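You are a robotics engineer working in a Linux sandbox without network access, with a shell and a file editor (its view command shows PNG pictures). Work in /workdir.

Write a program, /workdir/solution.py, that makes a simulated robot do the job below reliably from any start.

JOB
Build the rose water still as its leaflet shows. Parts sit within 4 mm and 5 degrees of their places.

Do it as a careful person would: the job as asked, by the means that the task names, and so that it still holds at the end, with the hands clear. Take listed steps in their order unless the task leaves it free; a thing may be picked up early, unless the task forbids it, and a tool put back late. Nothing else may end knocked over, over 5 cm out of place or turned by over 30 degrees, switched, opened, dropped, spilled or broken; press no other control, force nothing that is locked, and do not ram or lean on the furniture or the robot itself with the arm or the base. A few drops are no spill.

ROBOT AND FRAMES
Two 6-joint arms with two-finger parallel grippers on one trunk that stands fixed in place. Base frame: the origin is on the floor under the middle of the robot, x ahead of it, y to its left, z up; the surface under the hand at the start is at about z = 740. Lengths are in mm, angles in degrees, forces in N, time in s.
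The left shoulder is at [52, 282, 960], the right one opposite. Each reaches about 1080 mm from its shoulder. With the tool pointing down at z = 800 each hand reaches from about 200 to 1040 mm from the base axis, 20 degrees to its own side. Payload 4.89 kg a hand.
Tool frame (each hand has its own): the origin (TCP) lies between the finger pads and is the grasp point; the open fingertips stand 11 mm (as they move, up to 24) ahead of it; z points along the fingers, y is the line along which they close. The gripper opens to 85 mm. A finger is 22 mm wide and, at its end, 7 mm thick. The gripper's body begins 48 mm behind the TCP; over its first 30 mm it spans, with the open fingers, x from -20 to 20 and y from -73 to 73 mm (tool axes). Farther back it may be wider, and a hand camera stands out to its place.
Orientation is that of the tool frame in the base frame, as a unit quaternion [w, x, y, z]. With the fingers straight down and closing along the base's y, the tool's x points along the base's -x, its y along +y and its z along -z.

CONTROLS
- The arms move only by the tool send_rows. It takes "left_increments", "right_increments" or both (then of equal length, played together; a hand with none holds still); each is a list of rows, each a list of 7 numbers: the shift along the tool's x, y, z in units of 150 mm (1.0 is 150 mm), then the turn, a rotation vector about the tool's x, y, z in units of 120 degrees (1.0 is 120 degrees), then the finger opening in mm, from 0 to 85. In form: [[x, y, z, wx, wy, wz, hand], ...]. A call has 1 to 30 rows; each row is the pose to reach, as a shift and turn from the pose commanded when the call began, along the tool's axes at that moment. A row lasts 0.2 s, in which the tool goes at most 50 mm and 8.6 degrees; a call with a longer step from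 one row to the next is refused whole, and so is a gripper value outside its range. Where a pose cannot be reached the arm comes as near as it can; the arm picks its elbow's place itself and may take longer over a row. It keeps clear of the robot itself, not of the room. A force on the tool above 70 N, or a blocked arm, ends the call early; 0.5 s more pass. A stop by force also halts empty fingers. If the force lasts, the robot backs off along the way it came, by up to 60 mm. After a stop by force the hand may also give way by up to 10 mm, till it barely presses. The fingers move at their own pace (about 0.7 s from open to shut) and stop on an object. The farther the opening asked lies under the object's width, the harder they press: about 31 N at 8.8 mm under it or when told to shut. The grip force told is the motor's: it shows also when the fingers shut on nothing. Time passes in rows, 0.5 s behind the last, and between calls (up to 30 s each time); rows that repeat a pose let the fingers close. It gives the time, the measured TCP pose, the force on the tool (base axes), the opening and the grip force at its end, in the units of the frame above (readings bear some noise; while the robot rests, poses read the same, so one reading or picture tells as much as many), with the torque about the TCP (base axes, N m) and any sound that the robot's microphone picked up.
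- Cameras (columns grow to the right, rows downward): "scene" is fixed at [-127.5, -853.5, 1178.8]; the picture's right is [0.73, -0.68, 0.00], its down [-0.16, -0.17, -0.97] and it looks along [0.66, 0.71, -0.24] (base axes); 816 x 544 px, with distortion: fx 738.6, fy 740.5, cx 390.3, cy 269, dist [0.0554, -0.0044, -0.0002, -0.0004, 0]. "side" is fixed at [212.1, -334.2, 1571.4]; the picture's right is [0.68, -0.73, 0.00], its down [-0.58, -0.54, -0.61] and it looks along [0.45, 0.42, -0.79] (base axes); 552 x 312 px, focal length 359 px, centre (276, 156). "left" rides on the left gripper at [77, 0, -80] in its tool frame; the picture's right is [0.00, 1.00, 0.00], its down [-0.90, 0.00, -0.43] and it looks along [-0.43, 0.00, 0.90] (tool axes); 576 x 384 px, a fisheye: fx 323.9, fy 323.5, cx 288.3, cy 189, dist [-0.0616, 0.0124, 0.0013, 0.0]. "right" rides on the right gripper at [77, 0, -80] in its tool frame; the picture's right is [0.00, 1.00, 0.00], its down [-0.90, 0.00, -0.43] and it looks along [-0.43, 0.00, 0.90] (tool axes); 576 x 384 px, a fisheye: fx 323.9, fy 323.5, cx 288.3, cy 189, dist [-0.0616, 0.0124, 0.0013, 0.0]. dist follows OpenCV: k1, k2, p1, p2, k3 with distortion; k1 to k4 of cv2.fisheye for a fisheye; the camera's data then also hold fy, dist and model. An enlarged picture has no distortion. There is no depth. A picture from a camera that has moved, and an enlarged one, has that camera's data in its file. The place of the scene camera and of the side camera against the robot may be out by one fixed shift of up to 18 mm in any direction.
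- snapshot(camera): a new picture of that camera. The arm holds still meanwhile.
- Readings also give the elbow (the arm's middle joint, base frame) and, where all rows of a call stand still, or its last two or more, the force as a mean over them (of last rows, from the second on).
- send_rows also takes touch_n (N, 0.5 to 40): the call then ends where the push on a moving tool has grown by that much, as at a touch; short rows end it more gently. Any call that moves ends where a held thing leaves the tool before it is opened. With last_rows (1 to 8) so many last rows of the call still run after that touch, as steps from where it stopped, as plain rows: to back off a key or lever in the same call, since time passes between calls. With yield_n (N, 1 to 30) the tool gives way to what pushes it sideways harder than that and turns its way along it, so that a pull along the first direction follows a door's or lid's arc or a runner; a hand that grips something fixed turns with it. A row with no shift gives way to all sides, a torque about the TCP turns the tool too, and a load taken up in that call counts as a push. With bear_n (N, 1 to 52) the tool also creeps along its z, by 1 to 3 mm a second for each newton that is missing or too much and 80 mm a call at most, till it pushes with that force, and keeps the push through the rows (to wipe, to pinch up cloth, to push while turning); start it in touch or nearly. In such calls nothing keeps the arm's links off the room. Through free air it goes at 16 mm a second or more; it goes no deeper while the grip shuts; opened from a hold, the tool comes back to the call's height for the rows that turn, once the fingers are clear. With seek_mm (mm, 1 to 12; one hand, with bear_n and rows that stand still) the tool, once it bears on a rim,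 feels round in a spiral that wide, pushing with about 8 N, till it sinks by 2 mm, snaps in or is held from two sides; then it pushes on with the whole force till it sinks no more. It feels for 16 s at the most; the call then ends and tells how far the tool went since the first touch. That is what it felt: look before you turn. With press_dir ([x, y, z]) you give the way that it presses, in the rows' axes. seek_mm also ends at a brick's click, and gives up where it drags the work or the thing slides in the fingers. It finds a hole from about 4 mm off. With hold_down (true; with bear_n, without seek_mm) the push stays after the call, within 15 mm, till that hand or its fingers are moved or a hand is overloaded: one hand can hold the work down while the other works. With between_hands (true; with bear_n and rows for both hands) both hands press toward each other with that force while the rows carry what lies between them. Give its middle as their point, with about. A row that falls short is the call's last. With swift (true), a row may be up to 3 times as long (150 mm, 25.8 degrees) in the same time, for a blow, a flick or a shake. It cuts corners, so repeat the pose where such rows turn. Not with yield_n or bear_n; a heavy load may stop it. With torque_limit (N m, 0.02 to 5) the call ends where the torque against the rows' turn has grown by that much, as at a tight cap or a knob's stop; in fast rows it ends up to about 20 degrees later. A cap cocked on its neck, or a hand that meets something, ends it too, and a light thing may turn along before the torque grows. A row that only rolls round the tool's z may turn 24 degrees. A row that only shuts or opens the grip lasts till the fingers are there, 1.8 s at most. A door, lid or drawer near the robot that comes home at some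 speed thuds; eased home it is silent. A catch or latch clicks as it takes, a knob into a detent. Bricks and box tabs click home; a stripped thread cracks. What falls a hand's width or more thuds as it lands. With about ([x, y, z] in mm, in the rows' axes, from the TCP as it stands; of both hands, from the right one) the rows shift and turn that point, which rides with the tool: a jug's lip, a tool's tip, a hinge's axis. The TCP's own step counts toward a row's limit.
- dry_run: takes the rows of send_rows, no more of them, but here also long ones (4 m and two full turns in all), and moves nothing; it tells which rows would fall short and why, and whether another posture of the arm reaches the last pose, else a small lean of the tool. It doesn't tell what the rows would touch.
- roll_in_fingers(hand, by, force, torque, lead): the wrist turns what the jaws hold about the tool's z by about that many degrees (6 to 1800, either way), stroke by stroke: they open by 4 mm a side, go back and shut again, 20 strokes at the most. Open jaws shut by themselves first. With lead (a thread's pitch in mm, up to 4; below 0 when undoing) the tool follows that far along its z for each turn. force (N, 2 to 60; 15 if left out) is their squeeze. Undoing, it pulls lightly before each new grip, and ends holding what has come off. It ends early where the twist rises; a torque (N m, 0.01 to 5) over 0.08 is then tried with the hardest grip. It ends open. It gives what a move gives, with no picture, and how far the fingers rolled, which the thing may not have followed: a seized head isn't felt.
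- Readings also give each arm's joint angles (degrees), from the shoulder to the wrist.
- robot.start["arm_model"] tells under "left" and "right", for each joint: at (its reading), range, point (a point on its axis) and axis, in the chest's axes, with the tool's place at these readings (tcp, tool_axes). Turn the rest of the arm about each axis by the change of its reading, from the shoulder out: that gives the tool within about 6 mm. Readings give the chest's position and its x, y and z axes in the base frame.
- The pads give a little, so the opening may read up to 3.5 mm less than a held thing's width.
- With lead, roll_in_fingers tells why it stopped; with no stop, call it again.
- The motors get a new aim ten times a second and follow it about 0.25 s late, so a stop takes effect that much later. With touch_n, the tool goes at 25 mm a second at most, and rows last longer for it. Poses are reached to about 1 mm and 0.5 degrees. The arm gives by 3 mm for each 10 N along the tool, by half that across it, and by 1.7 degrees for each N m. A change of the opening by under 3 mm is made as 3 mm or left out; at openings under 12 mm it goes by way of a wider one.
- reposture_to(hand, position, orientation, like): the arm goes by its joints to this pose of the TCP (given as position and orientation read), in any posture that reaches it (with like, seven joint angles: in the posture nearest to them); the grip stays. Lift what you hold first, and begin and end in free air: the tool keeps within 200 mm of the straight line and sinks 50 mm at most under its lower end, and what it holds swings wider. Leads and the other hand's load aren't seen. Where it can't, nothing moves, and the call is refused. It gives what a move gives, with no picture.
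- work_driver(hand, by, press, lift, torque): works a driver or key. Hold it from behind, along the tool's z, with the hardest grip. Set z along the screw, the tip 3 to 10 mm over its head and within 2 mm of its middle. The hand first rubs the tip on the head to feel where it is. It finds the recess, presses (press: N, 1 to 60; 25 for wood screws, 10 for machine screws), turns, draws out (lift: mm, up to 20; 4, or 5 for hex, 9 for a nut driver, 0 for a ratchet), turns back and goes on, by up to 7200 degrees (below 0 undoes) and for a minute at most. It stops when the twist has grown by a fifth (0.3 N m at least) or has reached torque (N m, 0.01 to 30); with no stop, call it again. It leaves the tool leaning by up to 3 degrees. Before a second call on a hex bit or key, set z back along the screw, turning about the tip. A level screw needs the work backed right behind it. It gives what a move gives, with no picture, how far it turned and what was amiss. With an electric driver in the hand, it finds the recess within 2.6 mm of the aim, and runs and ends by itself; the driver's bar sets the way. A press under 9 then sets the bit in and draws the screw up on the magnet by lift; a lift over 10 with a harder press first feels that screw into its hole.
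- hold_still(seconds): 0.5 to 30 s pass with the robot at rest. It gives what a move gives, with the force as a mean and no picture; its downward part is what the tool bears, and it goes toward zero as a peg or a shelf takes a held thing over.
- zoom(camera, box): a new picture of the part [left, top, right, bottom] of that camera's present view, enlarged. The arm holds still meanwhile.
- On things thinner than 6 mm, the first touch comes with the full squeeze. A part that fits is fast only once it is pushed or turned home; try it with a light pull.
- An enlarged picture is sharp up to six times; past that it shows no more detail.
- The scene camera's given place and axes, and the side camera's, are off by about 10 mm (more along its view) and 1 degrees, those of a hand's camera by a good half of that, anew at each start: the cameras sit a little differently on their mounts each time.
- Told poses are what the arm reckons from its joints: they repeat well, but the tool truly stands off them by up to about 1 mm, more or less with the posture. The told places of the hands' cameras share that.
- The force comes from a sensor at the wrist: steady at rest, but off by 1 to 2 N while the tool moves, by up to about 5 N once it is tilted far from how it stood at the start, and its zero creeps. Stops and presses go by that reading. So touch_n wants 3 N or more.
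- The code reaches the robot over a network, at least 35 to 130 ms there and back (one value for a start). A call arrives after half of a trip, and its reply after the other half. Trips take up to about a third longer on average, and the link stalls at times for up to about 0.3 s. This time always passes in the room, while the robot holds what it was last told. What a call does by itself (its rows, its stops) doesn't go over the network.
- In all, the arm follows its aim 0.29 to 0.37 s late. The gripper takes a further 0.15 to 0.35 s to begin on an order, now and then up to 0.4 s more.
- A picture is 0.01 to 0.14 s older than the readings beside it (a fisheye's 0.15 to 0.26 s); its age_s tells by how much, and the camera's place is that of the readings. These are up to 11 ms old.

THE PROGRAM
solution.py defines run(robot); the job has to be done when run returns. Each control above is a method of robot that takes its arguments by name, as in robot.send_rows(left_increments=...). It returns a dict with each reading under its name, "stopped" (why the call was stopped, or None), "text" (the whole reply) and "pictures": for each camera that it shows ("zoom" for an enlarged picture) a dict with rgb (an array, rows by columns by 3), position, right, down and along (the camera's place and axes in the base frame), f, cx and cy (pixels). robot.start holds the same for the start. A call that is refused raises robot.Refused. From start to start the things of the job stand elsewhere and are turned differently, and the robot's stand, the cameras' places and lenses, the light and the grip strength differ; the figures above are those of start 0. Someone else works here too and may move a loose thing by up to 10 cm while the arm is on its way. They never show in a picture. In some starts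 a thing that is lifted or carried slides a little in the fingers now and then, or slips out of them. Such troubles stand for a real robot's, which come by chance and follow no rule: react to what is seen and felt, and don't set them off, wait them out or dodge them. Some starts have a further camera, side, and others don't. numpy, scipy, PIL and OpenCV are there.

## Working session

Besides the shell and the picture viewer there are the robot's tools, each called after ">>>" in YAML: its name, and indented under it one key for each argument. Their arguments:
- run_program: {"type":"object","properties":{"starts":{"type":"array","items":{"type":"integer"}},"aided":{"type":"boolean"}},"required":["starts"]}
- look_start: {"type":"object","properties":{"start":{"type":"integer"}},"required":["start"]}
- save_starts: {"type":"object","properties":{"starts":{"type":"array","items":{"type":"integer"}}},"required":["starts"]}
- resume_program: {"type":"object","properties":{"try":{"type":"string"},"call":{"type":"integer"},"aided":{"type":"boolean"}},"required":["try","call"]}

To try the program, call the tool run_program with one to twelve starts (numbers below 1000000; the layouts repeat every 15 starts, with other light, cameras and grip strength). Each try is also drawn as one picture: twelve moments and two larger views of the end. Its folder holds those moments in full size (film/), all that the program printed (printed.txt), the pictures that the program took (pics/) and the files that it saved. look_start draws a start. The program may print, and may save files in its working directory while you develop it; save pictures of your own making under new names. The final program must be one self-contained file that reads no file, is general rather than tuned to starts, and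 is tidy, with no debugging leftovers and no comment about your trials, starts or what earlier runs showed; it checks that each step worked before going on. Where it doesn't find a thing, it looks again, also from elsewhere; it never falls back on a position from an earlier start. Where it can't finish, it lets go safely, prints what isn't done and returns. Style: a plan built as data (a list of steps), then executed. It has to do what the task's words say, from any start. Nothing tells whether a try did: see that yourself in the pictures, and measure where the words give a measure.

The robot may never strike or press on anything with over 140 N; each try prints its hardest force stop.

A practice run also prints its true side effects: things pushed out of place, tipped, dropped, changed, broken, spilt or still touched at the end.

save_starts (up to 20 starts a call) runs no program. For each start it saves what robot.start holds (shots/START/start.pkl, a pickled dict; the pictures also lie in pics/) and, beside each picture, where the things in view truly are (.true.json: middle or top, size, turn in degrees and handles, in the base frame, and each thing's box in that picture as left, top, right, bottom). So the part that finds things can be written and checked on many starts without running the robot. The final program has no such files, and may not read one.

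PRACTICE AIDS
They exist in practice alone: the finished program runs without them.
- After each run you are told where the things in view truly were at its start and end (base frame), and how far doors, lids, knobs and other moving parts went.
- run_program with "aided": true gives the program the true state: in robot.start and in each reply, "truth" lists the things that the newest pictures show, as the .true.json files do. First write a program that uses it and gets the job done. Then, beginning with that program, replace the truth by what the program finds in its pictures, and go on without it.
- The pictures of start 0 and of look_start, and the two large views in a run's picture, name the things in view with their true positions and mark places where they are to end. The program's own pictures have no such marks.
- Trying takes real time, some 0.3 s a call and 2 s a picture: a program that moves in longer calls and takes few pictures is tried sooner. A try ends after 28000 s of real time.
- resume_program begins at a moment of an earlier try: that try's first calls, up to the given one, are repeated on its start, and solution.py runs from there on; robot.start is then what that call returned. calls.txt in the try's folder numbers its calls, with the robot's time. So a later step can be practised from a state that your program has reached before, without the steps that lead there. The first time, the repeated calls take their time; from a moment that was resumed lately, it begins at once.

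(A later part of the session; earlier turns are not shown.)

```bash
cd /workdir && cut -c1-200 runs/019_start114/log.txt | sed -n 1,400p | awk 'NR>0' | grep -vE '^\s*$' | head -260
```

```text
[  75] surveyed: table 740.1 missing [] clutter 10459 /workdir/runs/019_start114
[  75] PICK boiler left cost 0.0 tilt 0 call 42 real 195
[ 116]    fit001 sight_part  boiler sup 0.32/0.43* n311 d[0.2 0.  4.5] a0.0 err [-0.   0.4  5.1] tilt 0
[ 124]    fit002 sight_part  boiler sup 0.29*/0.30 n271 d[ 0.7 -0.2  2.7] a0.0 err [0.7 0.3 3.3] tilt 0
[ 130]    held width 56.8 force [ 0.3  0.2 -2.3]
[ 135] FORCED DROP boiler [707.9 327.8 845.8] tilt 10
[ 137] >>> Setback: the boiler slipped out of the fingers.
[ 137] LOCATE boiler call 57
[ 147]    fit003 inspect     boiler sup 0.05/0.08* n561 d[-6.6 -8.7 -0.6] a2.9 err [ 48.2  -9.9 103.6] tilt 10
[ 147]    fit004 climb       boiler sup 0.10*/0.09 n561 d[ 0.  -2.4  0.9] a4.9 err [ 48.2 -12.3 104.5] tilt 9
[ 172]    finds005 boiler 5 views 0.49@650,327/0 0.49@650,327/0 0.49@650,327/0 0.49@650,327/0 0.49@650,327/0 truth [652.0, 327.0, 773.0] 0
[ 188]    fit006 inspect     boiler sup 0.35*/0.35 n618 d[2.3 1.8 0.3] a0.0 err [1.2 1.8 2.4] tilt 0
[ 188]    fit007 inspect     boiler sup 0.35*/0.36 n616 d[2.3 1.8 0.4] a0.0 err [1.2 1.8 2.4] tilt 0
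[ 188]    fit008 inspect     boiler sup 0.36*/0.35 n619 d[2.3 1.8 0.3] a0.0 err [1.2 1.8 2.4] tilt 0
[ 188]    fit009 inspect     boiler sup 0.35*/0.35 n617 d[2.3 1.8 0.3] a0.0 err [1.2 1.8 2.3] tilt 0
[ 188]    fit010 inspect     boiler sup 0.35*/0.35 n617 d[2.3 1.7 0.3] a0.0 err [1.2 1.8 2.3] tilt 0
[ 188]    fit011 inspect     boiler sup 0.33*/0.34 n617 d[2.1 1.7 0.1] a0.0 err [1.2 1.9 1.9] tilt 1
[ 188]    fit012 inspect     boiler sup 0.34*/0.35 n616 d[ 1.9  1.8 -0.4] a0.0 err [1.  1.9 1.3] tilt 1
[ 188]    fit013 inspect     boiler sup 0.35*/0.34 n619 d[2.1 1.7 0.6] a0.0 err [1.2 1.8 2.4] tilt 1
[ 188]    fit014 inspect     boiler sup 0.28/0.33* n615 d[1.9 1.4 2.6] a0.0 err [0.9 1.5 2.3] tilt 0
[ 188]    fit015 inspect     boiler sup 0.11*/0.10 n317 d[-2.2  0.5  0. ] a1.9 err [-3.2 -7.3  9.9] tilt 90
[ 188]    fit016 inspect     boiler sup 0.10/0.14* n326 d[ 0.2 15.7 -2. ] a2.1 err [1.9 8.3 8. ] tilt 90
[ 188]    fit017 inspect     boiler sup 0.11*/0.09 n344 d[-0.2 -3.6 -0.2] a1.4 err [ 3.8 -9.6  9.8] tilt 90
[ 188]    fit018 inspect     boiler sup 0.09*/0.11 n384 d[ 1.6 -3.9 -1.1] a1.2 err [ 7.4 -7.7  8.9] tilt 90
[ 188]    fit019 inspect     boiler sup 0.08*/0.10 n395 d[-0.  -1.2 -0.2] a0.1 err [ 6.7 -2.5  9.8] tilt 90
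[ 188]    fit020 inspect     boiler sup 0.10/0.16* n452 d[ 4.7  3.1 -0.4] a3.3 err [11.4  4.5  9.5] tilt 90
[ 188]    fit021 inspect     boiler sup 0.06/0.15* n452 d[ 6.1  0.7 -0.7] a15.8 err [11.8  4.7  9.3] tilt 90
[ 188]    fit022 inspect     boiler sup 0.09*/0.10 n500 d[-6.5 -4.5 -0.5] a0.3 err [-2.5  1.6  9.4] tilt 90
[ 188]    fit023 inspect     boiler sup 0.09*/0.10 n494 d[-0.4 -0.9 -0.1] a0.9 err [1.2 6.5 9.8] tilt 90
[ 188]    fit024 inspect     boiler sup 0.09*/0.09 n505 d[ 0.2 -1.4 -0.6] a0.9 err [-0.8  6.5  9.4] tilt 90
[ 188]    fit025 inspect     boiler sup 0.07*/0.09 n499 d[ 2.8 -6.3  0.8] a2.2 err [-0.9  1.2 10.7] tilt 90
[ 188]    fit026 inspect     boiler sup 0.07*/0.08 n506 d[-1.7 -0.3 -0.4] a1.2 err [-7.9  5.8  9.5] tilt 90
[ 188]    fit027 inspect     boiler sup 0.07/0.13* n538 d[ -6.3 -11.   -0.7] a13.9 err [-14.2  -7.    9.3] tilt 90
[ 188]    fit028 inspect     boiler sup 0.12*/0.12 n485 d[-2.  -1.4  0.2] a2.0 err [-10.8  -0.   10.2] tilt 90
[ 188]    fit029 inspect     boiler sup 0.08*/0.11 n469 d[-0.   0.  -1.1] a1.9 err [-8.8 -1.3  8.9] tilt 90
[ 188]    fit030 inspect     boiler sup 0.09*/0.10 n442 d[ 0.2  1.5 -0.7] a1.2 err [-7.6 -2.4  9.2] tilt 90
[ 188]    fit031 inspect     boiler sup 0.09*/0.09 n340 d[ 0.9 -0.6 -0.2] a1.8 err [-5.2 -6.6  9.7] tilt 90
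[ 188]    fit032 inspect     boiler sup 0.10*/0.11 n325 d[-4.9  1.1 -0.4] a1.9 err [-8.6 -6.2  9.6] tilt 90
[ 188]    fit033 climb       boiler sup 0.37*/0.37 n619 d[-1.  -1.1 -0.2] a2.0 err [0.1 0.7 2.2] tilt 2
[ 188]    fit034 climb       boiler sup 0.38*/0.37 n618 d[-1.  -1.1 -0.1] a2.0 err [0.2 0.7 2.2] tilt 2
[ 188]    fit035 climb       boiler sup 0.38*/0.37 n618 d[-0. -0. -0.] a0.0 err [0.2 0.7 2.2] tilt 2
[ 188]    fit036 climb       boiler sup 0.37*/0.37 n620 d[-0.9 -0.9 -0. ] a1.7 err [0.3 0.9 2.3] tilt 1
[ 188]    fit037 climb       boiler sup 0.38*/0.37 n618 d[-1.1 -1.1 -0.1] a2.1 err [0.1 0.7 2.2] tilt 2
[ 188]    fit038 climb       boiler sup 0.38*/0.37 n617 d[ 0. -0.  0.] a0.1 err [0.2 0.7 2.2] tilt 2
[ 188]    LOCATED boiler err [0.1 0.7 2.2] tilt 2 z 1 true tilt 0
[ 188] PICK boiler left cost 0.0 tilt 2 call 81 real 379
[ 205]    fit039 sight_part  boiler sup 0.42/0.50* n310 d[ 0.2 -0.1  4.6] a0.0 err [0.3 0.5 6.8] tilt 2
[ 214]    fit040 sight_part  boiler sup 0.42*/0.33 n271 d[-0.3 -0.1  3.9] a0.0 err [0.1 0.4 6. ] tilt 2
[ 218]    held width 56.8 force [ 0.9 -0.1 -2.4]
[ 224]    fit041 sight_load  boiler sup 0.34/0.78*/0.78/0.77 n269 d[0.3 0.7 4.5] a1.9 err [-0.1 -0.2  7.6] tilt 2
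[ 224]    fit042 sight_seats base   sup 0.33*/0.33 n376 d[ 0.2 -0.  -0.5] a0.1 err [ 0.  -0.3  0.6] tilt 0
[ 228]    fit043 sight_load  boiler sup 0.75*/0.75/0.77/0.75 n268 d[0.1 0.3 0.3] a0.1 err [0.7 0.2 7.6] tilt 0
[ 228]    fit044 sight_seats base   sup 0.33*/0.31 n356 d[ 0.3  0.  -0.6] a0.0 err [ 0.4 -0.3  0.5] tilt 0
[ 233]    lower: 7.7 above, force [0.7 0.1 0.4] call 99
[ 252]    SEEK [ 1.2 -1.5 -2.5] [-1.7  0.8  5.9] time: 250.7 left_position: [768.6, 199.2, 839.8] left_orientation: [-0.02, -0.032, 0.999, -0.007] left_contact_force: [-1.7, 1.2, 6.6] left_mean force:
[ 261]    press 5.1:8(2) 5.0:16(4) 2.3:18(3) 2.2:25(5)
[ 285]    PUSHED boiler 2.3 -> -0.2
[ 286]    fit045 sight_fitted boiler sup 0.26/0.85* n312 d[ 0.9 -0.4  8.5] a0.2 err [0.3 0.8 8.1] tilt 0
[ 295]    fit046 inspect     boiler sup 0.32*/0.33 n584 d[ 0.9 -0.8  2.5] a0.0 err [0.2 0.5 2.1] tilt 0
[ 295]    fit047 inspect     boiler sup 0.46*/0.32 n617 d[ 0.5 -0.4  0.5] a0.0 err [-0.2  0.8  8.1] tilt 0
[ 295]    fit048 climb       boiler sup 0.34*/0.34 n582 d[ 0.2 -0.2 -5.9] a1.5 err [0.1 0.6 2.2] tilt 2
[ 295]    fit049 climb       boiler sup 0.36*/0.34 n563 d[-1.6 -0.6  0.2] a1.2 err [-1.3 -0.2  2.4] tilt 1
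[ 295]    fit050 climb       boiler sup 0.37*/0.34 n561 d[ 0.1  0.1 -0. ] a0.1 err [-1.3 -0.1  2.4] tilt 1
[ 295] PICK flask left cost 0.0 tilt 0 call 127 real 560
[ 306]    fit051 sight_part  flask  sup 0.51*/0.50 n269 d[1.3 0.  1.2] a0.0 err [1.5 0.3 1.9] tilt 0
[ 315]    fit052 sight_part  flask  sup 0.48*/0.47 n250 d[ 0.6 -0.6  2.1] a0.0 err [ 2.1 -0.3  2.8] tilt 0
[ 319]    held width 20.8 force [ 0.5  0.4 -1.2]
[ 322] FORCED DROP flask [845.3  39.5 800.6] tilt 0
[ 324] >>> Setback: the flask slipped out of the fingers.
[ 324] LOCATE flask call 139
[ 338]    fit053 inspect     flask  sup 0.09/0.14* n535 d[-3.  -7.9  0. ] a0.0 err [ 3.7 -7.  60. ] tilt 0
[ 338]    fit054 climb       flask  sup 0.16*/0.13 n524 d[-0.8  1.7  1.4] a6.4 err [ 2.9 -5.3 61.4] tilt 7
[ 338]    fit055 climb       flask  sup 0.15*/0.14 n499 d[ 0.2 -0.4  0.1] a1.3 err [ 3.1 -5.7 61.5] tilt 8
[ 352]    fit056 inspect     flask  sup 0.48*/0.48 n536 d[-0.   1.2  1.7] a0.0 err [0.1 0.5 1.4] tilt 0
[ 352]    fit057 climb       flask  sup 0.49*/0.48 n536 d[-0.1  0.   0. ] a0.9 err [0.  0.5 1.4] tilt 1
[ 352]    LOCATED flask err [0.1 0.5 1.4] tilt 0 z 2 true tilt 0
[ 363]    fit058 inspect     boiler sup 0.34*/0.33 n565 d[-0.6 -1.2  2.3] a0.0 err [-1.3  0.   2. ] tilt 0
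[ 363]    fit059 climb       boiler sup 0.35*/0.35 n578 d[ 0.5  0.6 -0.1] a1.6 err [-0.8  0.6  1.9] tilt 2
[ 363] >>> Setback: the boiler is not in its place.
[ 363] LOCATE boiler call 158
[ 374]    fit060 inspect     boiler sup 0.33*/0.32 n566 d[-0.5 -1.5  2.4] a0.0 err [-1.1 -0.2  2.1] tilt 0
[ 374]    fit061 climb       boiler sup 0.33*/0.33 n581 d[ 1.3  0.7 -0.1] a1.7 err [0.1 0.5 1.9] tilt 2
[ 403]    finds062 boiler 5 views 0.46@767,199/0 0.45@766,199/0 0.30@772,198/145 0.27@761,201/144 0.25@765,192/136 truth [767.0, 199.0, 801.0] 0
[ 419]    fit063 inspect     boiler sup 0.37*/0.37 n568 d[-1.1 -1.4 -0.1] a0.0 err [-1.  -0.7  2.7] tilt 1
[ 419]    fit064 inspect     boiler sup 0.36*/0.36 n566 d[-1.1 -1.6  0.1] a0.0 err [-1.1 -0.9  2.7] tilt 1
[ 419]    fit065 inspect     boiler sup 0.24*/0.24 n277 d[-1.3 -2.  -1.7] a0.7 err [  4.  -3. -12.] tilt 146
[ 419]    fit066 inspect     boiler sup 0.25*/0.24 n267 d[ 0.  -2.4 -1.3] a1.6 err [ -5.9   0.1 -13.8] tilt 144
[ 419]    fit067 inspect     boiler sup 0.20*/0.19 n330 d[1.4 0.1 0.5] a3.2 err [-0.1 -6.8 -6.3] tilt 137
[ 419]    fit068 inspect     boiler sup 0.34*/0.34 n213 d[-0.9  0.1 -0. ] a1.8 err [  2.9   6.9 -15.3] tilt 146
[ 419]    fit069 inspect     boiler sup 0.24*/0.24 n289 d[ 0.2 -1.   0.7] a0.4 err [ 3.4  2.3 -3.9] tilt 119
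[ 419]    fit070 inspect     boiler sup 0.25*/0.26 n631 d[-1.3  0.7 -2.5] a1.3 err [-1.6  0.4  9.8] tilt 10
[ 419]    fit071 inspect     boiler sup 0.14*/0.16 n481 d[-0.3 -1.  -0.3] a1.4 err [-0.2 -8.2 -4.4] tilt 90
[ 419]    fit072 inspect     boiler sup 0.13*/0.14 n475 d[-0.  -0.5 -0.6] a0.8 err [ 2.8 -7.1 -4.6] tilt 90
[ 419]    fit073 inspect     boiler sup 0.10*/0.10 n445 d[ 3.1 -1.8  0.2] a0.7 err [ 8.3 -7.1 -3.8] tilt 90
[ 419]    fit074 inspect     boiler sup 0.13*/0.15 n446 d[-0.5  3.2 -0.5] a2.1 err [ 6.4  0.  -4.5] tilt 90
[ 419]    fit075 inspect     boiler sup 0.13*/0.13 n370 d[ 1.6  2.  -0.1] a0.4 err [ 9.5  1.4 -4.2] tilt 90
[ 419]    fit076 inspect     boiler sup 0.11/0.14* n345 d[8.9 4.7 0.9] a8.5 err [16.8  6.8 -3.1] tilt 90
[ 419]    fit077 inspect     boiler sup 0.16*/0.16 n343 d[5.9 3.6 1. ] a3.0 err [12.8  8.2 -3. ] tilt 90
[ 419]    fit078 inspect     boiler sup 0.15*/0.15 n296 d[ 0.6 -1.6  1.4] a0.5 err [ 5.7  5.2 -2.7] tilt 90
[ 419]    fit079 inspect     boiler sup 0.22*/0.23 n302 d[0.9 2.5 0.6] a5.6 err [ 3.8 10.7 -3.5] tilt 90
[ 419]    fit080 inspect     boiler sup 0.19*/0.17 n299 d[-0.6  2.1  0.5] a0.4 err [-0.4 10.8 -3.5] tilt 90
[ 419]    fit081 inspect     boiler sup 0.20*/0.21 n306 d[-4.   0.6  1.3] a2.3 err [-6.6  8.7 -2.8] tilt 90
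[ 419]    fit082 inspect     boiler sup 0.14*/0.13 n321 d[-3.4 -0.1  1. ] a0.8 err [-8.3  6.7 -3. ] tilt 90
[ 419]    fit083 inspect     boiler sup 0.11*/0.12 n417 d[-0.7  1.1  1.5] a1.4 err [-7.4  5.8 -2.6] tilt 90
[ 419]    fit084 inspect     boiler sup 0.13*/0.12 n426 d[-2.3  1.7 -0.3] a2.0 err [-9.9  3.8 -4.4] tilt 90
[ 419]    fit085 inspect     boiler sup 0.13*/0.15 n444 d[-3.3  0.5  0.7] a0.7 err [-10.9  -0.2  -3.4] tilt 90
[ 419]    fit086 inspect     boiler sup 0.12*/0.12 n521 d[-1.8  0.6  0.5] a3.1 err [-8.5 -2.6 -3.6] tilt 90
[ 419]    fit087 inspect     boiler sup 0.10*/0.12 n474 d[-3.5  1.2 -0.1] a0.1 err [-8.4 -4.1 -4.1] tilt 90
[ 419]    fit088 inspect     boiler sup 0.16*/0.14 n480 d[-2.1 -0.2 -0.8] a1.8 err [-4.7 -6.9 -4.9] tilt 90
[ 419]    fit089 climb       boiler sup 0.38*/0.33 n566 d[-0.1  0.3 -0.2] a0.6 err [-1.1 -0.4  2.5] tilt 1
[ 419]    fit090 climb       boiler sup 0.34*/0.33 n583 d[ 1.4  1.  -0.4] a1.2 err [0.3 0.1 2.2] tilt 2
[ 419]    fit091 climb       boiler sup 0.31*/0.31 n211 d[-0.1 -0.1 -0.9] a0.8 err [  2.8   6.7 -16.2] tilt 146
[ 419]    fit092 climb       boiler sup 0.38*/0.33 n564 d[ 0.5 -0.8 -7.3] a8.0 err [-1.1 -0.5  2.5] tilt 2
[ 419]    fit093 climb       boiler sup 0.38*/0.33 n565 d[ 0.   0.1 -0. ] a0.2 err [-1.1 -0.4  2.4] tilt 1
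[ 419]    LOCATED boiler err [-1.1 -0.5  2.5] tilt 2 z 30 true tilt 0
[ 419] PICK boiler left cost 0.0 tilt 2 call 184 real 692
[ 437]    fit094 sight_part  boiler sup 0.57*/0.57 n311 d[1.2 1.3 4.7] a0.0 err [0.1 0.8 7.1] tilt 2
[ 445]    fit095 sight_part  boiler sup 0.53/0.57* n267 d[-0.3 -0.2  4.9] a0.0 err [-0.1  0.6  7.4] tilt 2
[ 450]    held width 56.8 force [ 0.1  0.7 -2.5]
[ 454]    fit096 sight_load  boiler sup 0.35/0.77*/0.77/0.75 n265 d[-0.1 -0.5  4.9] a1.3 err [-0.3  0.   7.7] tilt 1
[ 454]    fit097 sight_seats base   sup 0.33*/0.32 n361 d[-0.2 -0.3 -0.5] a0.0 err [0.1 0.4 0.6] tilt 0
[ 457]    fit098 sight_load  boiler sup 0.78*/0.79/0.78/0.78 n266 d[-0.3  0.3  0. ] a0.1 err [0.4 0.2 7.9] tilt 0
[ 457]    fit099 sight_seats base   sup 0.34*/0.33 n371 d[ 0.  -0.  -0.8] a0.0 err [0.1 0.4 0.3] tilt 0
[ 463]    lower: 8.2 above, force [0.2 0.4 0.3] call 202
[ 481]    SEEK [-0.4  0.5 -1.7] [-0.7 -3.9  6.7] time: 480.0 left_position: [766.4, 200.5, 841.1] left_orientation: [-0.007, -0.034, 0.999, 0.003] left_contact_force: [-1.3, -3.5, 7.6] left_mean force
[ 490]    press 6.4:9(5) 6.1:18(3) 2.8:18(4) 2.0:26(3)
[ 513]    PUSHED boiler 2.0 -> -0.4
[ 514]    fit100 sight_fitted boiler sup 0.34/0.87* n310 d[-0.1  1.1  8.2] a0.2 err [-0.   0.   7.8] tilt 0
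[ 522]    fit101 inspect     boiler sup 0.34*/0.34 n567 d[-1.1  0.1  2.6] a0.0 err [-1.  -0.9  2.2] tilt 0
[ 522]    fit102 inspect     boiler sup 0.47*/0.35 n615 d[-0.2  1.   0.7] a0.0 err [-0.1 -0.   8.4] tilt 0
[ 522]    fit103 climb       boiler sup 0.37*/0.33 n567 d[-1.  -0.9 -6.1] a1.4 err [-1.1 -1.   2.3] tilt 1
[ 522]    fit104 climb       boiler sup 0.36*/0.34 n566 d[-0.1  0.   0. ] a1.3 err [-1.  -0.9  2.3] tilt 1
[ 522]    fit105 climb       boiler sup 0.37*/0.34 n566 d[-0.  0. -0.] a0.0 err [-1.1 -0.9  2.2] tilt 1
[ 522] PICK flask left cost 0.0 tilt 0 call 229 real 795
[ 534]    fit106 sight_part  flask  sup 0.53*/0.52 n269 d[ 1.  -0.9  1. ] a0.0 err [ 1.1 -0.4  2.3] tilt 0
[ 542]    fit107 sight_part  flask  sup 0.49*/0.48 n251 d[ 0.6 -0.3  0.9] a0.0 err [ 1.7 -0.7  2.3] tilt 0
[ 547]    held width 20.8 force [ 0.5 -0.1 -0.7]
[ 554]    fit108 sight_load  flask  sup 0.50*/0.52/0.51/0.52 n211 d[ 0.3 -0.9  1. ] a0.3 err [ 1.8 -1.8  2.8] tilt 0
[ 554]    fit109 sight_seats base   sup 0.32/0.40* n267 d[ 1.3 -4.   1.2] a2.1 err [ 1.5 -3.6  2.3] tilt 0
[ 557]    lower: 2.7 above, force [0.3 0.  0.4] call 243
[ 563]    press 2.7:5(1) 2.7:13(1) 2.7:0(0)
[ 584]    PUSHED flask 2.7 -> -0.3
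[ 585]    fit110 sight_fitted flask  sup 0.48/0.53* n254 d[-0.5  1.6  2.5] a2.9 err [ 0.  -0.2  2.1] tilt 3
[ 585] PICK column left cost 0.3 tilt 15 call 257 real 851
[ 594]    fit111 sight_part  column sup 0.34/0.37* n222 d[-4.6 -3.4  1.7] a0.0 err [0.3 0.3 1.9] tilt 0
[ 602]    fit112 sight_part  column sup 0.31*/0.31 n199 d[0.9 0.9 3. ] a0.0 err [1.3 1.2 3.1] tilt 0
[ 608]    held width 56.8 force [ 0.5 -0.1 -0.7]
[ 614]    fit113 sight_load  column sup 0.66/0.69*/0.69/0.70 n205 d[-3.7  0.2  1. ] a0.4 err [-1.7  0.6  7.1] tilt 0
[ 614]    fit114 sight_seats base   sup 0.17/0.42* n353 d[-2.8  4.8  5.3] a1.7 err [-1.3  1.2  6.4] tilt 0
[ 614]    fit115 sight_seats boiler sup 0.30* n249 d[ 0.9 -0.7  0.9] a0.0 err [-0.4 -1.4  0.5] tilt 0
[ 618]    fit116 sight_load  column sup 0.69*/0.69/0.69/0.69 n207 d[-0.1  0.2 -0.1] a0.0 err [-2.4  0.3  7.7] tilt 0
[ 618]    fit117 sight_seats base   sup 0.37*/0.37 n397 d[-0.3  0.3  4. ] a0.1 err [-1.7  1.5  5.1] tilt 0
[ 618]    fit118 sight_seats boiler sup 0.32* n267 d[ 0.3 -0.2  0.8] a0.0 err [-0.4 -1.4  0.4] tilt 0
[ 623]    lower: 7.4 above, force [0.5 0.3 1.9] call 277
[ 641]    SEEK [-0.7  2.6 -0.4] [-3.  -5.2  8.1] time: 640.3 left_position: [765.8, 202.2, 878.1] left_orientation: [0.125, -0.014, 0.992, -0.004] left_contact_force: [-2.8, -4.9, 8.3] left_mean force
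[ 646] >>> Setback: the column did not meet its seat as it should.
[ 649]    fit119 sight_load  column sup 0.69*/0.69/0.69/0.69 n206 d[-0.3 -0.1  0.7] a0.3 err [-1.5 -0.   8. ] tilt 0
[ 649]    fit120 sight_seats base   sup 0.35*/0.33 n402 d[0.4 0.1 3.9] a0.1 err [-1.3  1.6  5. ] tilt 0
[ 649]    fit121 sight_seats boiler sup 0.31* n270 d[ 0.1 -0.3  0.9] a0.0 err [-1.  -0.7  1.6] tilt 0
[ 654]    lower: 7.7 above, force [0.3 0.2 1.7] call 287
[ 673]    SEEK [-0.9 -3.4  0. ] [0.2 7.4 8.8] time: 671.5 left_position: [765.9, 195.8, 878.1] left_orientation: [0.134, -0.001, 0.991, 0.01] left_contact_force: [0.2, 7.0, 8.3] left_mean force: [-1.2
[ 677] >>> Setback: the column did not meet its seat as it should.
[ 681]    fit122 sight_load  column sup 0.70*/0.70/0.70/0.71 n203 d[-0.3 -0.2  0.3] a0.8 err [-1.4 -0.1  7.7] tilt 1
[ 681]    fit123 sight_seats base   sup 0.35/0.58* n412 d[-1.2 -0.4  7. ] a0.1 err [-2.5  1.3  8.1] tilt 0
[ 681]    fit124 sight_seats boiler sup 0.30* n285 d[0.3 0.2 1. ] a0.0 err [-0.9  0.1  1.7] tilt 0
[ 686]    lower: 7.3 above, force [ 0.4 -0.3  1.6] call 297
[ 704]    SEEK [-4.9 -0.4 -0.7] [ 5.3 -1.5  7.7] time: 703.2 left_position: [761.5, 198.8, 876.8] left_orientation: [0.142, -0.007, 0.99, 0.0] left_contact_force: [5.2, -1.8, 7.7] left_mean force: [0.
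[ 709] >>> Setback: the column did not meet its seat as it should.
[ 713]    fit125 sight_load  column sup 0.68*/0.69/0.70/0.69 n206 d[-0.7  0.4  1.6] a1.2 err [-1.8  1.4  7. ] tilt 1
[ 713]    fit126 sight_seats base   sup 0.28*/0.28 n390 d[0.3 1.6 0.9] a0.1 err [-2.2  2.9  2. ] tilt 0
[ 713] LOCATE base call 305
[ 744]    finds127 base 5 views 0.29@703,198/0 0.15@567,195/0 0.11@703,199/0 0.09@706,207/0 0.06@669,198/0 truth [704.0, 198.0, 798.0] 0
[ 757]    fit128 inspect     base   sup 0.34*/0.34 n1770 d[1.2 0.9 1.7] a0.2 err [0.4 1.7 2.9] tilt 0
[ 757]    fit129 inspect     base   sup 0.09*/0.06 n1784 d[ 2.6  1.2 -0. ] a0.0 err [1.9 2.3 1.1] tilt 0
[ 757]    fit130 inspect     base   sup 0.11/0.34* n1772 d[-1.8 -7.8  1.7] a14.3 err [0.3 1.7 2.8] tilt 0
[ 757]    fit131 inspect     base   sup 0.07*/0.09 n1782 d[ 3.   0.4 -0.3] a0.2 err [8.6 1.3 0.9] tilt 0
[ 757]    fit132 inspect     base   sup 0.05*/0.08 n1772 d[ 2.7 -0.2  0.2] a1.5 err [8.2 1.2 1.3] tilt 0
[ 757]    fit133 inspect     base   sup 0.06*/0.07 n1776 d[ 3.5  1.7 -1.8] a1.5 err [ 8.8  3.6 -0.6] tilt 0
[ 757]    fit134 inspect     base   sup 0.05*/0.06 n1785 d[-0.6 -0.1 -0.3] a0.6 err [4.5 2.3 0.9] tilt 0
[ 757]    fit135 inspect     base   sup 0.04*/0.06 n1821 d[-0.2  2.5  0.6] a2.2 err [4.6 5.4 1.7] tilt 0
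[ 757]    fit136 inspect     base   sup 0.04*/0.04 n1835 d[ 0.6  1.4 -0.5] a4.8 err [5.  4.7 0.7] tilt 0
[ 757]    fit137 inspect     base   sup 0.04*/0.05 n1822 d[3.4 2.  1.1] a0.6 err [7.4 5.6 2.2] tilt 0
[ 757]    fit138 inspect     base   sup 0.04*/0.04 n1822 d[1.3 2.1 1. ] a1.5 err [4.7 6.  2.1] tilt 0
[ 757]    fit139 inspect     base   sup 0.04*/0.05 n1822 d[-2.1 -2.8  0. ] a1.0 err [0.8 1.2 1.1] tilt 0
[ 757]    fit140 inspect     base   sup 0.04*/0.06 n1777 d[-4.4 -0.5 -1.1] a0.5 err [-2.   3.5  0. ] tilt 0
[ 757]    fit141 inspect     base   sup 0.05*/0.07 n1799 d[ 1.8 -1.3 -0.6] a3.3 err [3.6 2.7 0.5] tilt 0
[ 757]    fit142 inspect     base   sup 0.07*/0.07 n1857 d[-3.  -6.8 -0.3] a0.3 err [-1.7 -3.   0.9] tilt 0
[ 757]    fit143 inspect     base   sup 0.05*/0.05 n1845 d[ 3.4  0.  -0.7] a1.6 err [4.2 3.6 0.5] tilt 0
[ 757]    fit144 inspect     base   sup 0.05*/0.06 n1857 d[ 4.3 -1.4 -0.3] a3.8 err [4.7 1.9 0.9] tilt 0
[ 757]    fit145 inspect     base   sup 0.07/0.10* n1804 d[10.8 14.8  0.4] a17.5 err [10.7 17.7  1.5] tilt 0
[ 757]    fit146 inspect     base   sup 0.04/0.13* n1779 d[ 6.4 12.9 -1.1] a13.2 err [ 6.1 15.4  0. ] tilt 0
[ 757]    fit147 inspect     base   sup 0.09/0.34* n1770 d[0.7 0.  1.7] a21.1 err [0.2 2.  2.8] tilt 0
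[ 757]    fit148 inspect     base   sup 0.34*/0.34 n1769 d[1.2 0.3 1.8] a11.1 err [0.5 1.7 2.9] tilt 0
[ 757]    fit149 inspect     base   sup 0.35*/0.34 n1770 d[1.2 0.8 1.7] a1.1 err [0.4 1.6 2.9] tilt 0
[ 757]    fit150 inspect     base   sup 0.35*/0.35 n1770 d[1.1 1.3 1.7] a8.8 err [0.4 1.6 2.9] tilt 0
[ 757]    fit151 inspect     base   sup 0.08/0.34* n1771 d[0.9 2.  1.7] a18.8 err [0.3 1.8 2.8] tilt 0
[ 757]    fit152 inspect     base   sup 0.09/0.14* n1776 d[ 2.2 -9.2  1.4] a17.8 err [ 1.8 -9.9  2.5] tilt 0
[ 757]    fit153 inspect     base   sup 0.08*/0.09 n1864 d[-1.9  1.2 -1.8] a0.0 err [-1.9 -0.  -0.6] tilt 0
[ 757]    fit154 inspect     base   sup 0.06*/0.06 n1859 d[-3.6  0.9 -1.2] a3.4 err [-3.3 -0.7 -0. ] tilt 0
[ 757]    fit155 inspect     base   sup 0.03*/0.04 n1862 d[-0.6 -0.4 -0.4] a0.0 err [ 0.2 -2.3  0.8] tilt 0
[ 757]    fit156 inspect     base   sup 0.06*/0.08 n1858 d[-0.1  1.8  0.6] a0.8 err [ 1.2 -0.3  1.7] tilt 0
[ 757]    fit157 inspect     base   sup 0.02*/0.04 n1827 d[-3.6  1.1  1.1] a1.0 err [-1.8 -1.1  2.3] tilt 0
[ 757]    fit158 inspect     base   sup 0.03*/0.04 n1835 d[-0.5  0.9  0.2] a4.1 err [ 1.9 -1.4  1.4] tilt 0
[ 757]    fit159 inspect     base   sup 0.03*/0.05 n1884 d[-2.3 -3.3  0.2] a3.2 err [ 0.7 -5.6  1.3] tilt 0
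[ 757]    fit160 inspect     base   sup 0.04*/0.05 n1893 d[-1.8 -3.5  0.8] a1.0 err [ 1.7 -5.6  2. ] tilt 0
[ 757]    fit161 inspect     base   sup 0.05*/0.06 n1891 d[ 1.9 -1.9  0.3] a1.2 err [ 5.8 -3.8  1.4] tilt 0
[ 757]    fit162 inspect     base   sup 0.05*/0.05 n1900 d[ 0.2 -4.2  0.8] a0.8 err [ 4.6 -5.8  2. ] tilt 0
[ 757]    fit163 inspect     base   sup 0.04*/0.04 n1907 d[-1.6  0.2  0.4] a1.5 err [ 3.2 -1.   1.6] tilt 0
[ 757]    fit164 inspect     base   sup 0.05*/0.06 n1874 d[ 5.9  4.3 -0.8] a1.0 err [11.   3.5  0.3] tilt 0
[ 757]    fit165 inspect     base   sup 0.05*/0.06 n1834 d[ 3.  -0.8  0.6] a1.0 err [ 8.4 -1.   1.7] tilt 0
[ 757]    fit166 inspect     base   sup 0.06/0.09* n1781 d[12.2  2.3 -0.9] a11.3 err [17.7  2.7  0.2] tilt 0
[ 757]    LOCATED base err [0.4 1.6 2.9] tilt 0 z 4 true tilt 0
[ 757] PUT DOWN call 324
[ 779]    fit167 sight_load  column sup 0.33/0.70*/0.69/0.69 n205 d[-1.  -0.4 -3.5] a1.4 err [-1.3 -0.4  7.6] tilt 2
[ 784]    lower: 1.4 above, force [0.9 0.6 1.7] call 329
[ 789] >>> Setback: the still was not where it had been seen.
[ 789] LOCATE column call 331
[ 800]    fit168 inspect     column sup 0.40*/0.37 n448 d[2.1 1.2 2.4] a0.0 err [0.4 0.3 2.5] tilt 0
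[ 800]    fit169 climb       column sup 0.44*/0.43 n451 d[ 0.2  0.1 -0.1] a1.1 err [0.6 0.4 2.4] tilt 1
[ 800]    fit170 climb       column sup 0.44*/0.44 n451 d[ 0.  0. -0.] a0.0 err [0.6 0.4 2.4] tilt 1
[ 825]    finds171 column 5 views 0.40@593,390/177 0.40@594,390/177 0.40@594,390/175 0.39@594,390/175 0.39@594,390/175 truth [593.0, 390.0, 764.0] 0
[ 839]    fit172 inspect     column sup 0.35*/0.35 n344 d[ 0.4  0.4 -0.4] a0.0 err [1.3 0.9 8.6] tilt 178
[ 839]    fit173 inspect     column sup 0.34*/0.34 n345 d[ 0.2  0.3 -0.6] a0.0 err [1.3 0.8 8.4] tilt 178
[ 839]    fit174 inspect     column sup 0.35*/0.36 n346 d[-1.7  0.9 -0. ] a0.0 err [-0.   1.5  5.9] tilt 176
[ 839]    fit175 inspect     column sup 0.34*/0.34 n344 d[-1.7  0.7  0.1] a0.0 err [-0.1  1.3  6.1] tilt 176
[ 839]    fit176 inspect     column sup 0.33*/0.35 n345 d[-0.7 -1.7  0.1] a0.0 err [ 1.  -1.1  6.1] tilt 176
[ 839]    fit177 inspect     column sup 0.35*/0.35 n342 d[-1.9  0.8  0.2] a0.0 err [-0.1  1.4  6.2] tilt 176
[ 839]    fit178 inspect     column sup 0.36*/0.35 n345 d[-1.7  1.  -0.4] a0.0 err [-0.1  1.5  6. ] tilt 176
[ 839]    fit179 inspect     column sup 0.35*/0.35 n346 d[-1.8  0.6  0.2] a0.0 err [-0.1  1.3  6.1] tilt 176
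[ 839]    fit180 inspect     column sup 0.38*/0.37 n460 d[-0.4 -0.2  2.3] a0.0 err [0.5 0.3 2.4] tilt 0
[ 839]    fit181 inspect     column sup 0.16/0.20* n340 d[-0.6 -1.2 -0.9] a11.4 err [ 0.3 -2.2  3.6] tilt 90
[ 839]    fit182 inspect     column sup 0.13*/0.15 n374 d[-2.5  2.  -1.1] a3.4 err [-1.   1.   3.4] tilt 90
[ 839]    fit183 inspect     column sup 0.15*/0.16 n340 d[-0.1  3.4  0. ] a1.8 err [1.9 2.6 4.5] tilt 90
[ 839]    fit184 inspect     column sup 0.16*/0.16 n333 d[0.3 4.7 0.2] a0.8 err [2.7 4.4 4.7] tilt 90
[ 839]    fit185 inspect     column sup 0.16*/0.15 n255 d[0.7 0.4 0.5] a2.8 err [3.2 0.6 5. ] tilt 90
[ 839]    fit186 inspect     column sup 0.15*/0.15 n266 d[-4.9 -0.1 -0.4] a1.8 err [-2.4  0.6  4. ] tilt 90
[ 839]    fit187 inspect     column sup 0.15*/0.17 n266 d[-1.9 -3.6 -1.3] a1.9 err [ 0.4 -2.3  3.2] tilt 90
[ 839]    fit188 inspect     column sup 0.15*/0.14 n282 d[-0.5 -6.  -1.1] a2.7 err [ 1.4 -4.4  3.4] tilt 90
[ 839]    fit189 inspect     column sup 0.15/0.19* n302 d[-1.  -3.  -1.4] a9.3 err [ 0.5 -1.1  3.1] tilt 90
[ 839]    fit190 inspect     column sup 0.19*/0.18 n293 d[-0.7 -3.3 -1.2] a2.9 err [ 0.2 -1.3  3.3] tilt 90
[ 839]    fit191 inspect     column sup 0.12/0.22* n285 d[-1.2 -5.  -1.1] a10.2 err [-0.8 -3.1  3.3] tilt 90
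[ 839]    fit192 inspect     column sup 0.17*/0.16 n322 d[1.7 3.2 0. ] a1.1 err [1.7 4.8 4.5] tilt 90
[ 839]    fit193 inspect     column sup 0.15*/0.17 n331 d[ 4.   1.  -0.9] a0.5 err [3.6 2.2 3.6] tilt 90
[ 839]    fit194 inspect     column sup 0.20*/0.20 n326 d[2.5 0.5 0.1] a1.8 err [1.9 1.2 4.5] tilt 90
[ 839]    fit195 inspect     column sup 0.15/0.18* n313 d[-1.3  2.2  0.6] a8.6 err [-1.8  2.4  5.1] tilt 90
[ 839]    fit196 inspect     column sup 0.16/0.19* n396 d[ 1.9 -0.5  1.2] a2.7 err [ 1.5 -0.8  5.7] tilt 90
[ 839]    fit197 inspect     column sup 0.16*/0.15 n389 d[ 3.2 -3.9 -0. ] a1.0 err [ 3.2 -4.6  4.5] tilt 90
[ 839]    fit198 inspect     column sup 0.18*/0.17 n341 d[ 2.7 -0.5  1.2] a3.4 err [ 3.1 -1.5  5.7] tilt 90
[ 839]    fit199 inspect     column sup 0.32*/0.31 n348 d[-0.1 -0.8  1.8] a0.0 err [ 0.9 -0.4  1.9] tilt 180
[ 839]    fit200 climb       column sup 0.41*/0.41 n464 d[ 0.2  0.3 -0. ] a1.3 err [0.7 0.6 2.4] tilt 1
[ 839]    fit201 climb       column sup 0.41*/0.41 n463 d[-0. -0.  0.] a0.0 err [0.7 0.6 2.4] tilt 1
[ 839]    fit202 climb       column sup 0.38*/0.35 n341 d[ 0.1 -1.4  0.6] a5.6 err [0.  0.2 6.5] tilt 175
[ 839]    fit203 climb       column sup 0.39*/0.38 n345 d[-0.1 -0.4  0.2] a0.8 err [-0.1 -0.3  6.7] tilt 174
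[ 839]    fit204 climb       column sup 0.37*/0.36 n343 d[ 0.3 -1.6  0.8] a5.6 err [ 0.3 -0.1  6.7] tilt 175
[ 839]    fit205 climb       column sup 0.37*/0.38 n344 d[ 0.6 -0.7 -0.1] a5.5 err [0.5 0.7 6. ] tilt 176
[ 839]    fit206 climb       column sup 0.38*/0.38 n342 d[-0.5 -0.8  0.6] a2.6 err [-0.1 -0.2  6.6] tilt 174
[ 839]    LOCATED column err [0.7 0.6 2.4] tilt 1 z 2 true tilt 0
[ 839] PICK column left cost 0.2 tilt 6 call 355 real 1242
[ 853]    fit207 sight_part  column sup 0.45*/0.44 n241 d[1.2 1.3 1.5] a0.0 err [1.9 1.9 3.9] tilt 1
[ 861]    fit208 sight_part  column sup 0.36*/0.35 n222 d[ 0.2 -0.4 -0.1] a0.0 err [2.1 1.5 2.3] tilt 1
```

```bash
cd /workdir && cat src/f_view.py
```

```text
# ---------------------------------------------------------------------------------------------------- pictures

class Packed:
    """An image with values from -limit to limit, kept in whole numbers to save memory."""

    def __init__(self, image, limit=1.0, kind=np.uint8):
        self.zero = np.iinfo(kind).max // 2
        self.scale = np.float32(limit / self.zero)
        self.image = (np.clip(image, -limit, limit) / self.scale + self.zero + 0.5).astype(kind)

    def at(self, pixels):
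        """The values at pixel positions (an array of rows by columns by 2)."""
        values = cv2.remap(self.image, pixels.astype(np.float32), None, cv2.INTER_LINEAR, None, cv2.BORDER_REPLICATE)
        return (values.astype(np.float32) - self.zero) * self.scale


def held(load, tool):
    """A list with the (shape, frame) of a hand's load, if it has one."""
    return [(SHAPES[load.name], tool @ load.frame)] if load else []


class Camera:
    """The geometry of a hand camera's picture, with the hand as it stood and what it held."""

    def __init__(self, picture, arm, load=None):
        self.arm, self.load, self.tool, self.fingers = arm, load, arm.tool, gripper(round(arm.width, 1))
        self.size = np.array(np.shape(picture["rgb"])[1::-1])
        axes = np.column_stack([picture["right"], picture["down"], picture["along"]])
        self.told = pose(picture["position"], Rotation.from_matrix(axes).as_matrix())
        self.focal = np.array([picture["f"], picture.get("fy", picture["f"])])
        self.fisheye = picture["dist"] if picture.get("model") == "fisheye" else None
        self.centre = np.array([picture["cx"], picture["cy"]]) - 0.5

    def at(self, tool):
        """This camera with the hand, as it is now, at another pose."""
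        other = copy.copy(self)
        other.told, other.tool = tool @ inverse(self.tool) @ self.told, tool
        other.load, other.fingers = self.arm.load, gripper(round(self.arm.width, 1))
        return other

    @property
    def own(self):
        return [(self.fingers, self.tool), *held(self.load, self.tool)]

    @property
    def frame(self):
        return self.told @ self.arm.mount

    @property
    def eye(self):
        return self.frame[:3, 3]

    def project(self, points):
        local = carry(inverse(self.frame), points)
        flat = local[..., :2] / np.maximum(local[..., 2:], 1.0)
        if self.fisheye is not None:
            radius = np.maximum(np.linalg.norm(flat, axis=-1, keepdims=True), 1e-9)
            angle = np.arctan(radius)
            flat = flat / radius * angle * np.polyval([*self.fisheye[::-1], 1], angle ** 2)
        return np.where(local[..., 2:] > 1, flat * self.focal + self.centre, -1000)

    def holds(self, at, border=3):
        return np.all((at > border) & (at < self.size - 1 - border), axis=-1)

    def sees(self, points, blockers):
        """Which points lie in the picture with neither the hand nor a (shape, frame) in front of them."""
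        seen = self.holds(self.project(points))
        for shape, frame in [*self.own, *blockers]:
            if seen.any():
                back = inverse(frame)
                seen[seen] = ~shape.hides(carry(back, points[seen]), carry(back, [self.eye])[0])
        return seen

    def outline(self, shape, frame, others):
        """Points and tangents of the edges of a shape that show in this view."""
        points, tangents, normals = shape.edges(carry(inverse(frame), [self.eye])[0])
        seen = self.sees(carry(frame, points + 0.4 * normals), [(shape, frame), *others])
        return carry(frame, points[seen]), tangents[seen] @ frame[:3, :3].T


class View(Camera):
    """A picture, kept as the slopes of its brightness."""

    def __init__(self, picture, arm, load=None):
        super().__init__(picture, arm, load)
        light = cv2.GaussianBlur(np.asarray(picture["rgb"], np.float32), (0, 0), 0.8)
        level = cv2.GaussianBlur(light.mean(axis=2), (0, 0), 8)[..., None] + 30
        slopes = np.dstack([cv2.Scharr(light, -1, dx, 1 - dx, scale=1 / 32) / level for dx in (1, 0)])
        steepness = np.linalg.norm(slopes, axis=2)
        self.slopes, self.grain = Packed(slopes, 4.0, np.uint16), float(np.percentile(steepness, 35))
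        self.study(light, steepness)

    def study(self, light, steepness):
        """Keeps what else is wanted of the picture."""


Trace = namedtuple("Trace", "points gain noise offsets weights")


def trace(view, shape, frame, others, reach):
    """For each point of a shape's outline: the picture's edges within a reach (mm) across it, and by how many pixels
    the point moves across for each mm along the base's axes."""
    points, tangents = view.outline(shape, frame, others)
    if not len(points):
        return Trace(points, points, np.zeros(0), np.zeros((0, 6)), np.zeros((0, 6)))
    at = view.project(points)
    moves = np.stack([view.project(points + 0.1 * axis) - at for axis in np.eye(3)], axis=2) / 0.1
    along = unit(np.einsum("nij,nj->ni", moves, tangents))
    across = along[:, ::-1] * [1, -1]
    gain = np.einsum("ni,nij->nj", across, moves)
    scale = np.linalg.norm(gain, axis=1)
    span = int(reach * np.median(scale)) + 4
    steps = np.arange(-span, span + 1)
    slopes = view.slopes.at(at[:, None] + steps[:, None] * across[:, None]).reshape(len(at), len(steps), 2, 3)
    steep, askew = (np.linalg.norm(np.einsum("nsjc,nj->nsc", slopes, way), axis=2) for way in (across, along))
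    before, here, after = steep[:, :-2], steep[:, 1:-1], steep[:, 2:]
    peak = (here > before) & (here >= after) & (askew[:, 1:-1] < 0.55 * here)
    strength = np.maximum(here - 2 * view.grain, 0) * peak
    weights = strength / (strength + 0.018)
    offsets = steps[1:-1] + peak * 0.5 * (before - after) / np.minimum(before - 2 * here + after, -1e-9)
    best = np.argsort(-weights * (1.5 - np.abs(offsets) / span), axis=1)[:, :6]
    offsets, weights = np.take_along_axis(offsets, best, 1), np.take_along_axis(weights, best, 1)
    return Trace(points, gain, np.hypot(0.6, 0.2 * scale), offsets, weights)


def joined(traces):
    return Trace(*map(np.concatenate, zip(*traces)))


def leverage(found, pivot):
    """How many pixels each traced point moves for a shift (mm) and a turn (degrees) in the pivot's axes."""
    twist = np.cross(found.points - pivot[:3, 3], found.gain) * np.radians(1)
    return np.hstack([found.gain @ pivot[:3, :3], twist @ pivot[:3, :3]])


def nudge(step, pivot=np.eye(4)):
    return pivot @ pose(step[:3], turn(step[3:])) @ inverse(pivot)


def closeness(found, moved, slack):
    """How well each of the picture's edges agrees with its point once that has moved by so many pixels."""
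    width = np.hypot(found.noise, slack * np.linalg.norm(found.gain, axis=1))[:, None]
    return found.weights * np.exp(-0.5 * ((found.offsets - moved[..., None]) / width) ** 2)


def settle(found, lever, spread, gone, step, slacks):
    """Refines a step so that the outline lies on the picture's edges, mindful of the spread that was expected and of
    the way already gone."""
    for slack in np.repeat(slacks, 3):
        near = closeness(found, lever @ step, slack)
        share = near / (near.sum(axis=1, keepdims=True) + 0.08)
        trust = 0.1 / (found.noise ** 2 + (slack * np.linalg.norm(found.gain, axis=1)) ** 2)
        normal = lever.T @ (lever * (trust * share.sum(axis=1))[:, None]) + np.diag(1 / spread ** 2)
        step = np.linalg.solve(normal, lever.T @ (trust * np.sum(share * found.offsets, axis=1)) - gone / spread ** 2)
    return step


def align(measure, spread, sway, search=True):
    """Finds the step, of about the given spread, that lays outlines on the pictures' edges, and tells how well and at
    how many points the edges support them. measure(step, reach) gives the trace and its leverage; sway is how far the
    outlines may be off (mm)."""
    spread = np.maximum(spread, 1e-3)
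    gone = np.zeros(len(spread))
    for share in (1, 0.3, 0):
        found, lever = measure(gone, 1 + 2.2 * share * sway)
        if len(lever) < 12:
            return 0 * gone, 0.0, len(lever)
        step, slack = 0 * gone, 0.2 * share * sway
        if search and share:
            few = np.linspace(0, len(lever) - 1, min(len(lever), 160)).astype(int)
            tries = SCATTER[:int(share * 4 * 6 ** min(np.sum(spread > 0.7), 3.3))] * spread * share
            sample = Trace(*(part[few] for part in found))
            scores = closeness(sample, tries @ lever[few].T, slack).max(axis=2).mean(axis=1)
            step = tries[np.argmax(scores - 0.004 * np.sum(((gone + tries) / spread) ** 2, axis=1))]
        step = settle(found, lever, spread, gone, step, [slack, slack / 2])
        gone = gone + step
    return gone, closeness(found, lever @ step, 0.1).max(axis=1).mean(), len(lever)


Fit = namedtuple("Fit", "frame support count")
SCATTER = np.vstack([np.zeros(6), np.random.default_rng(0).normal(size=(1500, 6))])


def fit(shape, frame, views, others, spread, pivot=None, riders=()):
    """Lays a shape, and the (shape, frame) things that ride on it, on the edges in the views. It may move by about the
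    spread: three shifts and three turns in the pivot's axes, by default the base's through the shape's middle."""
    pivot = pose(carry(frame, [shape.middle])[0]) if pivot is None else pivot

    def measure(step, reach):
        things = [(thing, nudge(step, pivot) @ at) for thing, at in [(shape, frame), *riders]]
        found = joined([trace(view, *thing, [*things[:i], *things[i + 1:], *others], reach)
                        for view in views for i, thing in enumerate(things)])
        return found, leverage(found, nudge(step, pivot) @ pivot)

    sway = np.hypot(max(spread[:3]), np.radians(max(spread[3:])) * shape.radius)
    step, support, count = align(measure, spread, sway)
    return Fit(nudge(step, pivot) @ frame, support, count)


def best_fit(shape, frame, views, others, spreads, pivot=None, riders=()):
    """The fit with the least of some growing spreads, unless a greater one suits the edges clearly better."""
    fits = [fit(shape, frame, views, others, spread, pivot, riders) for spread in spreads]
    return fits[np.argmax([found.support - 0.03 * i for i, found in enumerate(fits)])]


def climb(shape, found, views, others):
    """Fits a shape anew in all directions, from where the last fit left it, for as long as that gains support."""
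    while True:
        better = best_fit(shape, found.frame, views, others, [(3, 3, 4, 6, 6, 6), (8, 8, 3, 10, 10, 20)])
        if better.support < found.support + 0.02:
            return found
        found = better


def calibrate_on_pads(arm, views):
    """Finds where the camera sits on the hand from where it shows the finger pads."""
    def measure(step, reach):
        arm.mount = nudge(step)
        traces = [trace(view, view.fingers, view.tool, [], reach) for view in views]
        return joined(traces), np.vstack([-leverage(found, view.frame) for found, view in zip(traces, views)])

    arm.mount = nudge(align(measure, (5, 5, 5, 0.1, 0.1, 0.1), 5)[0])


def calibrate_on_things(arms, views, placed):
    """Refines the cameras' mounts and the frames of (shape, frame) things on the table together, and gives by how much
    the table is higher than was thought."""
    mounts = [arm.mount for arm in arms]
    first = 6 * len(arms) + 1

    def moved(step):
        for i, (arm, mount) in enumerate(zip(arms, mounts)):
            arm.mount = mount @ nudge(step[6 * i:6 * i + 6])
        return [(shape, nudge([x, y, step[first - 1], 0, 0, yaw], pose(frame[:3, 3])) @ frame)
                for (shape, frame), (x, y, yaw) in zip(placed, step[first:].reshape(-1, 3))]

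    def measure(step, reach):
        now, traces, levers = moved(step), [], []
        for view in views:
            for i, (shape, frame) in enumerate(now + [(view.fingers, view.tool)]):
                found = trace(view, shape, frame, now[:i] + now[i + 1:], reach)
                lever, camera = np.zeros((len(found.points), len(step))), 6 * arms.index(view.arm)
                lever[:, camera:camera + 6] = -leverage(found, view.frame)
                if i < len(now):
                    own = leverage(found, pose(frame[:3, 3]))
                    lever[:, first - 1], lever[:, first + 3 * i:first + 3 * i + 3] = own[:, 2], own[:, [0, 1, 5]]
                traces.append(found)
                levers.append(lever)
        return joined(traces), np.vstack(levers)

    step = align(measure, [3, 3, 3, 1, 1, 1] * len(arms) + [2] + [4, 4, 3] * len(placed), 5, search=False)[0]
    return moved(step), step[first - 1]
```

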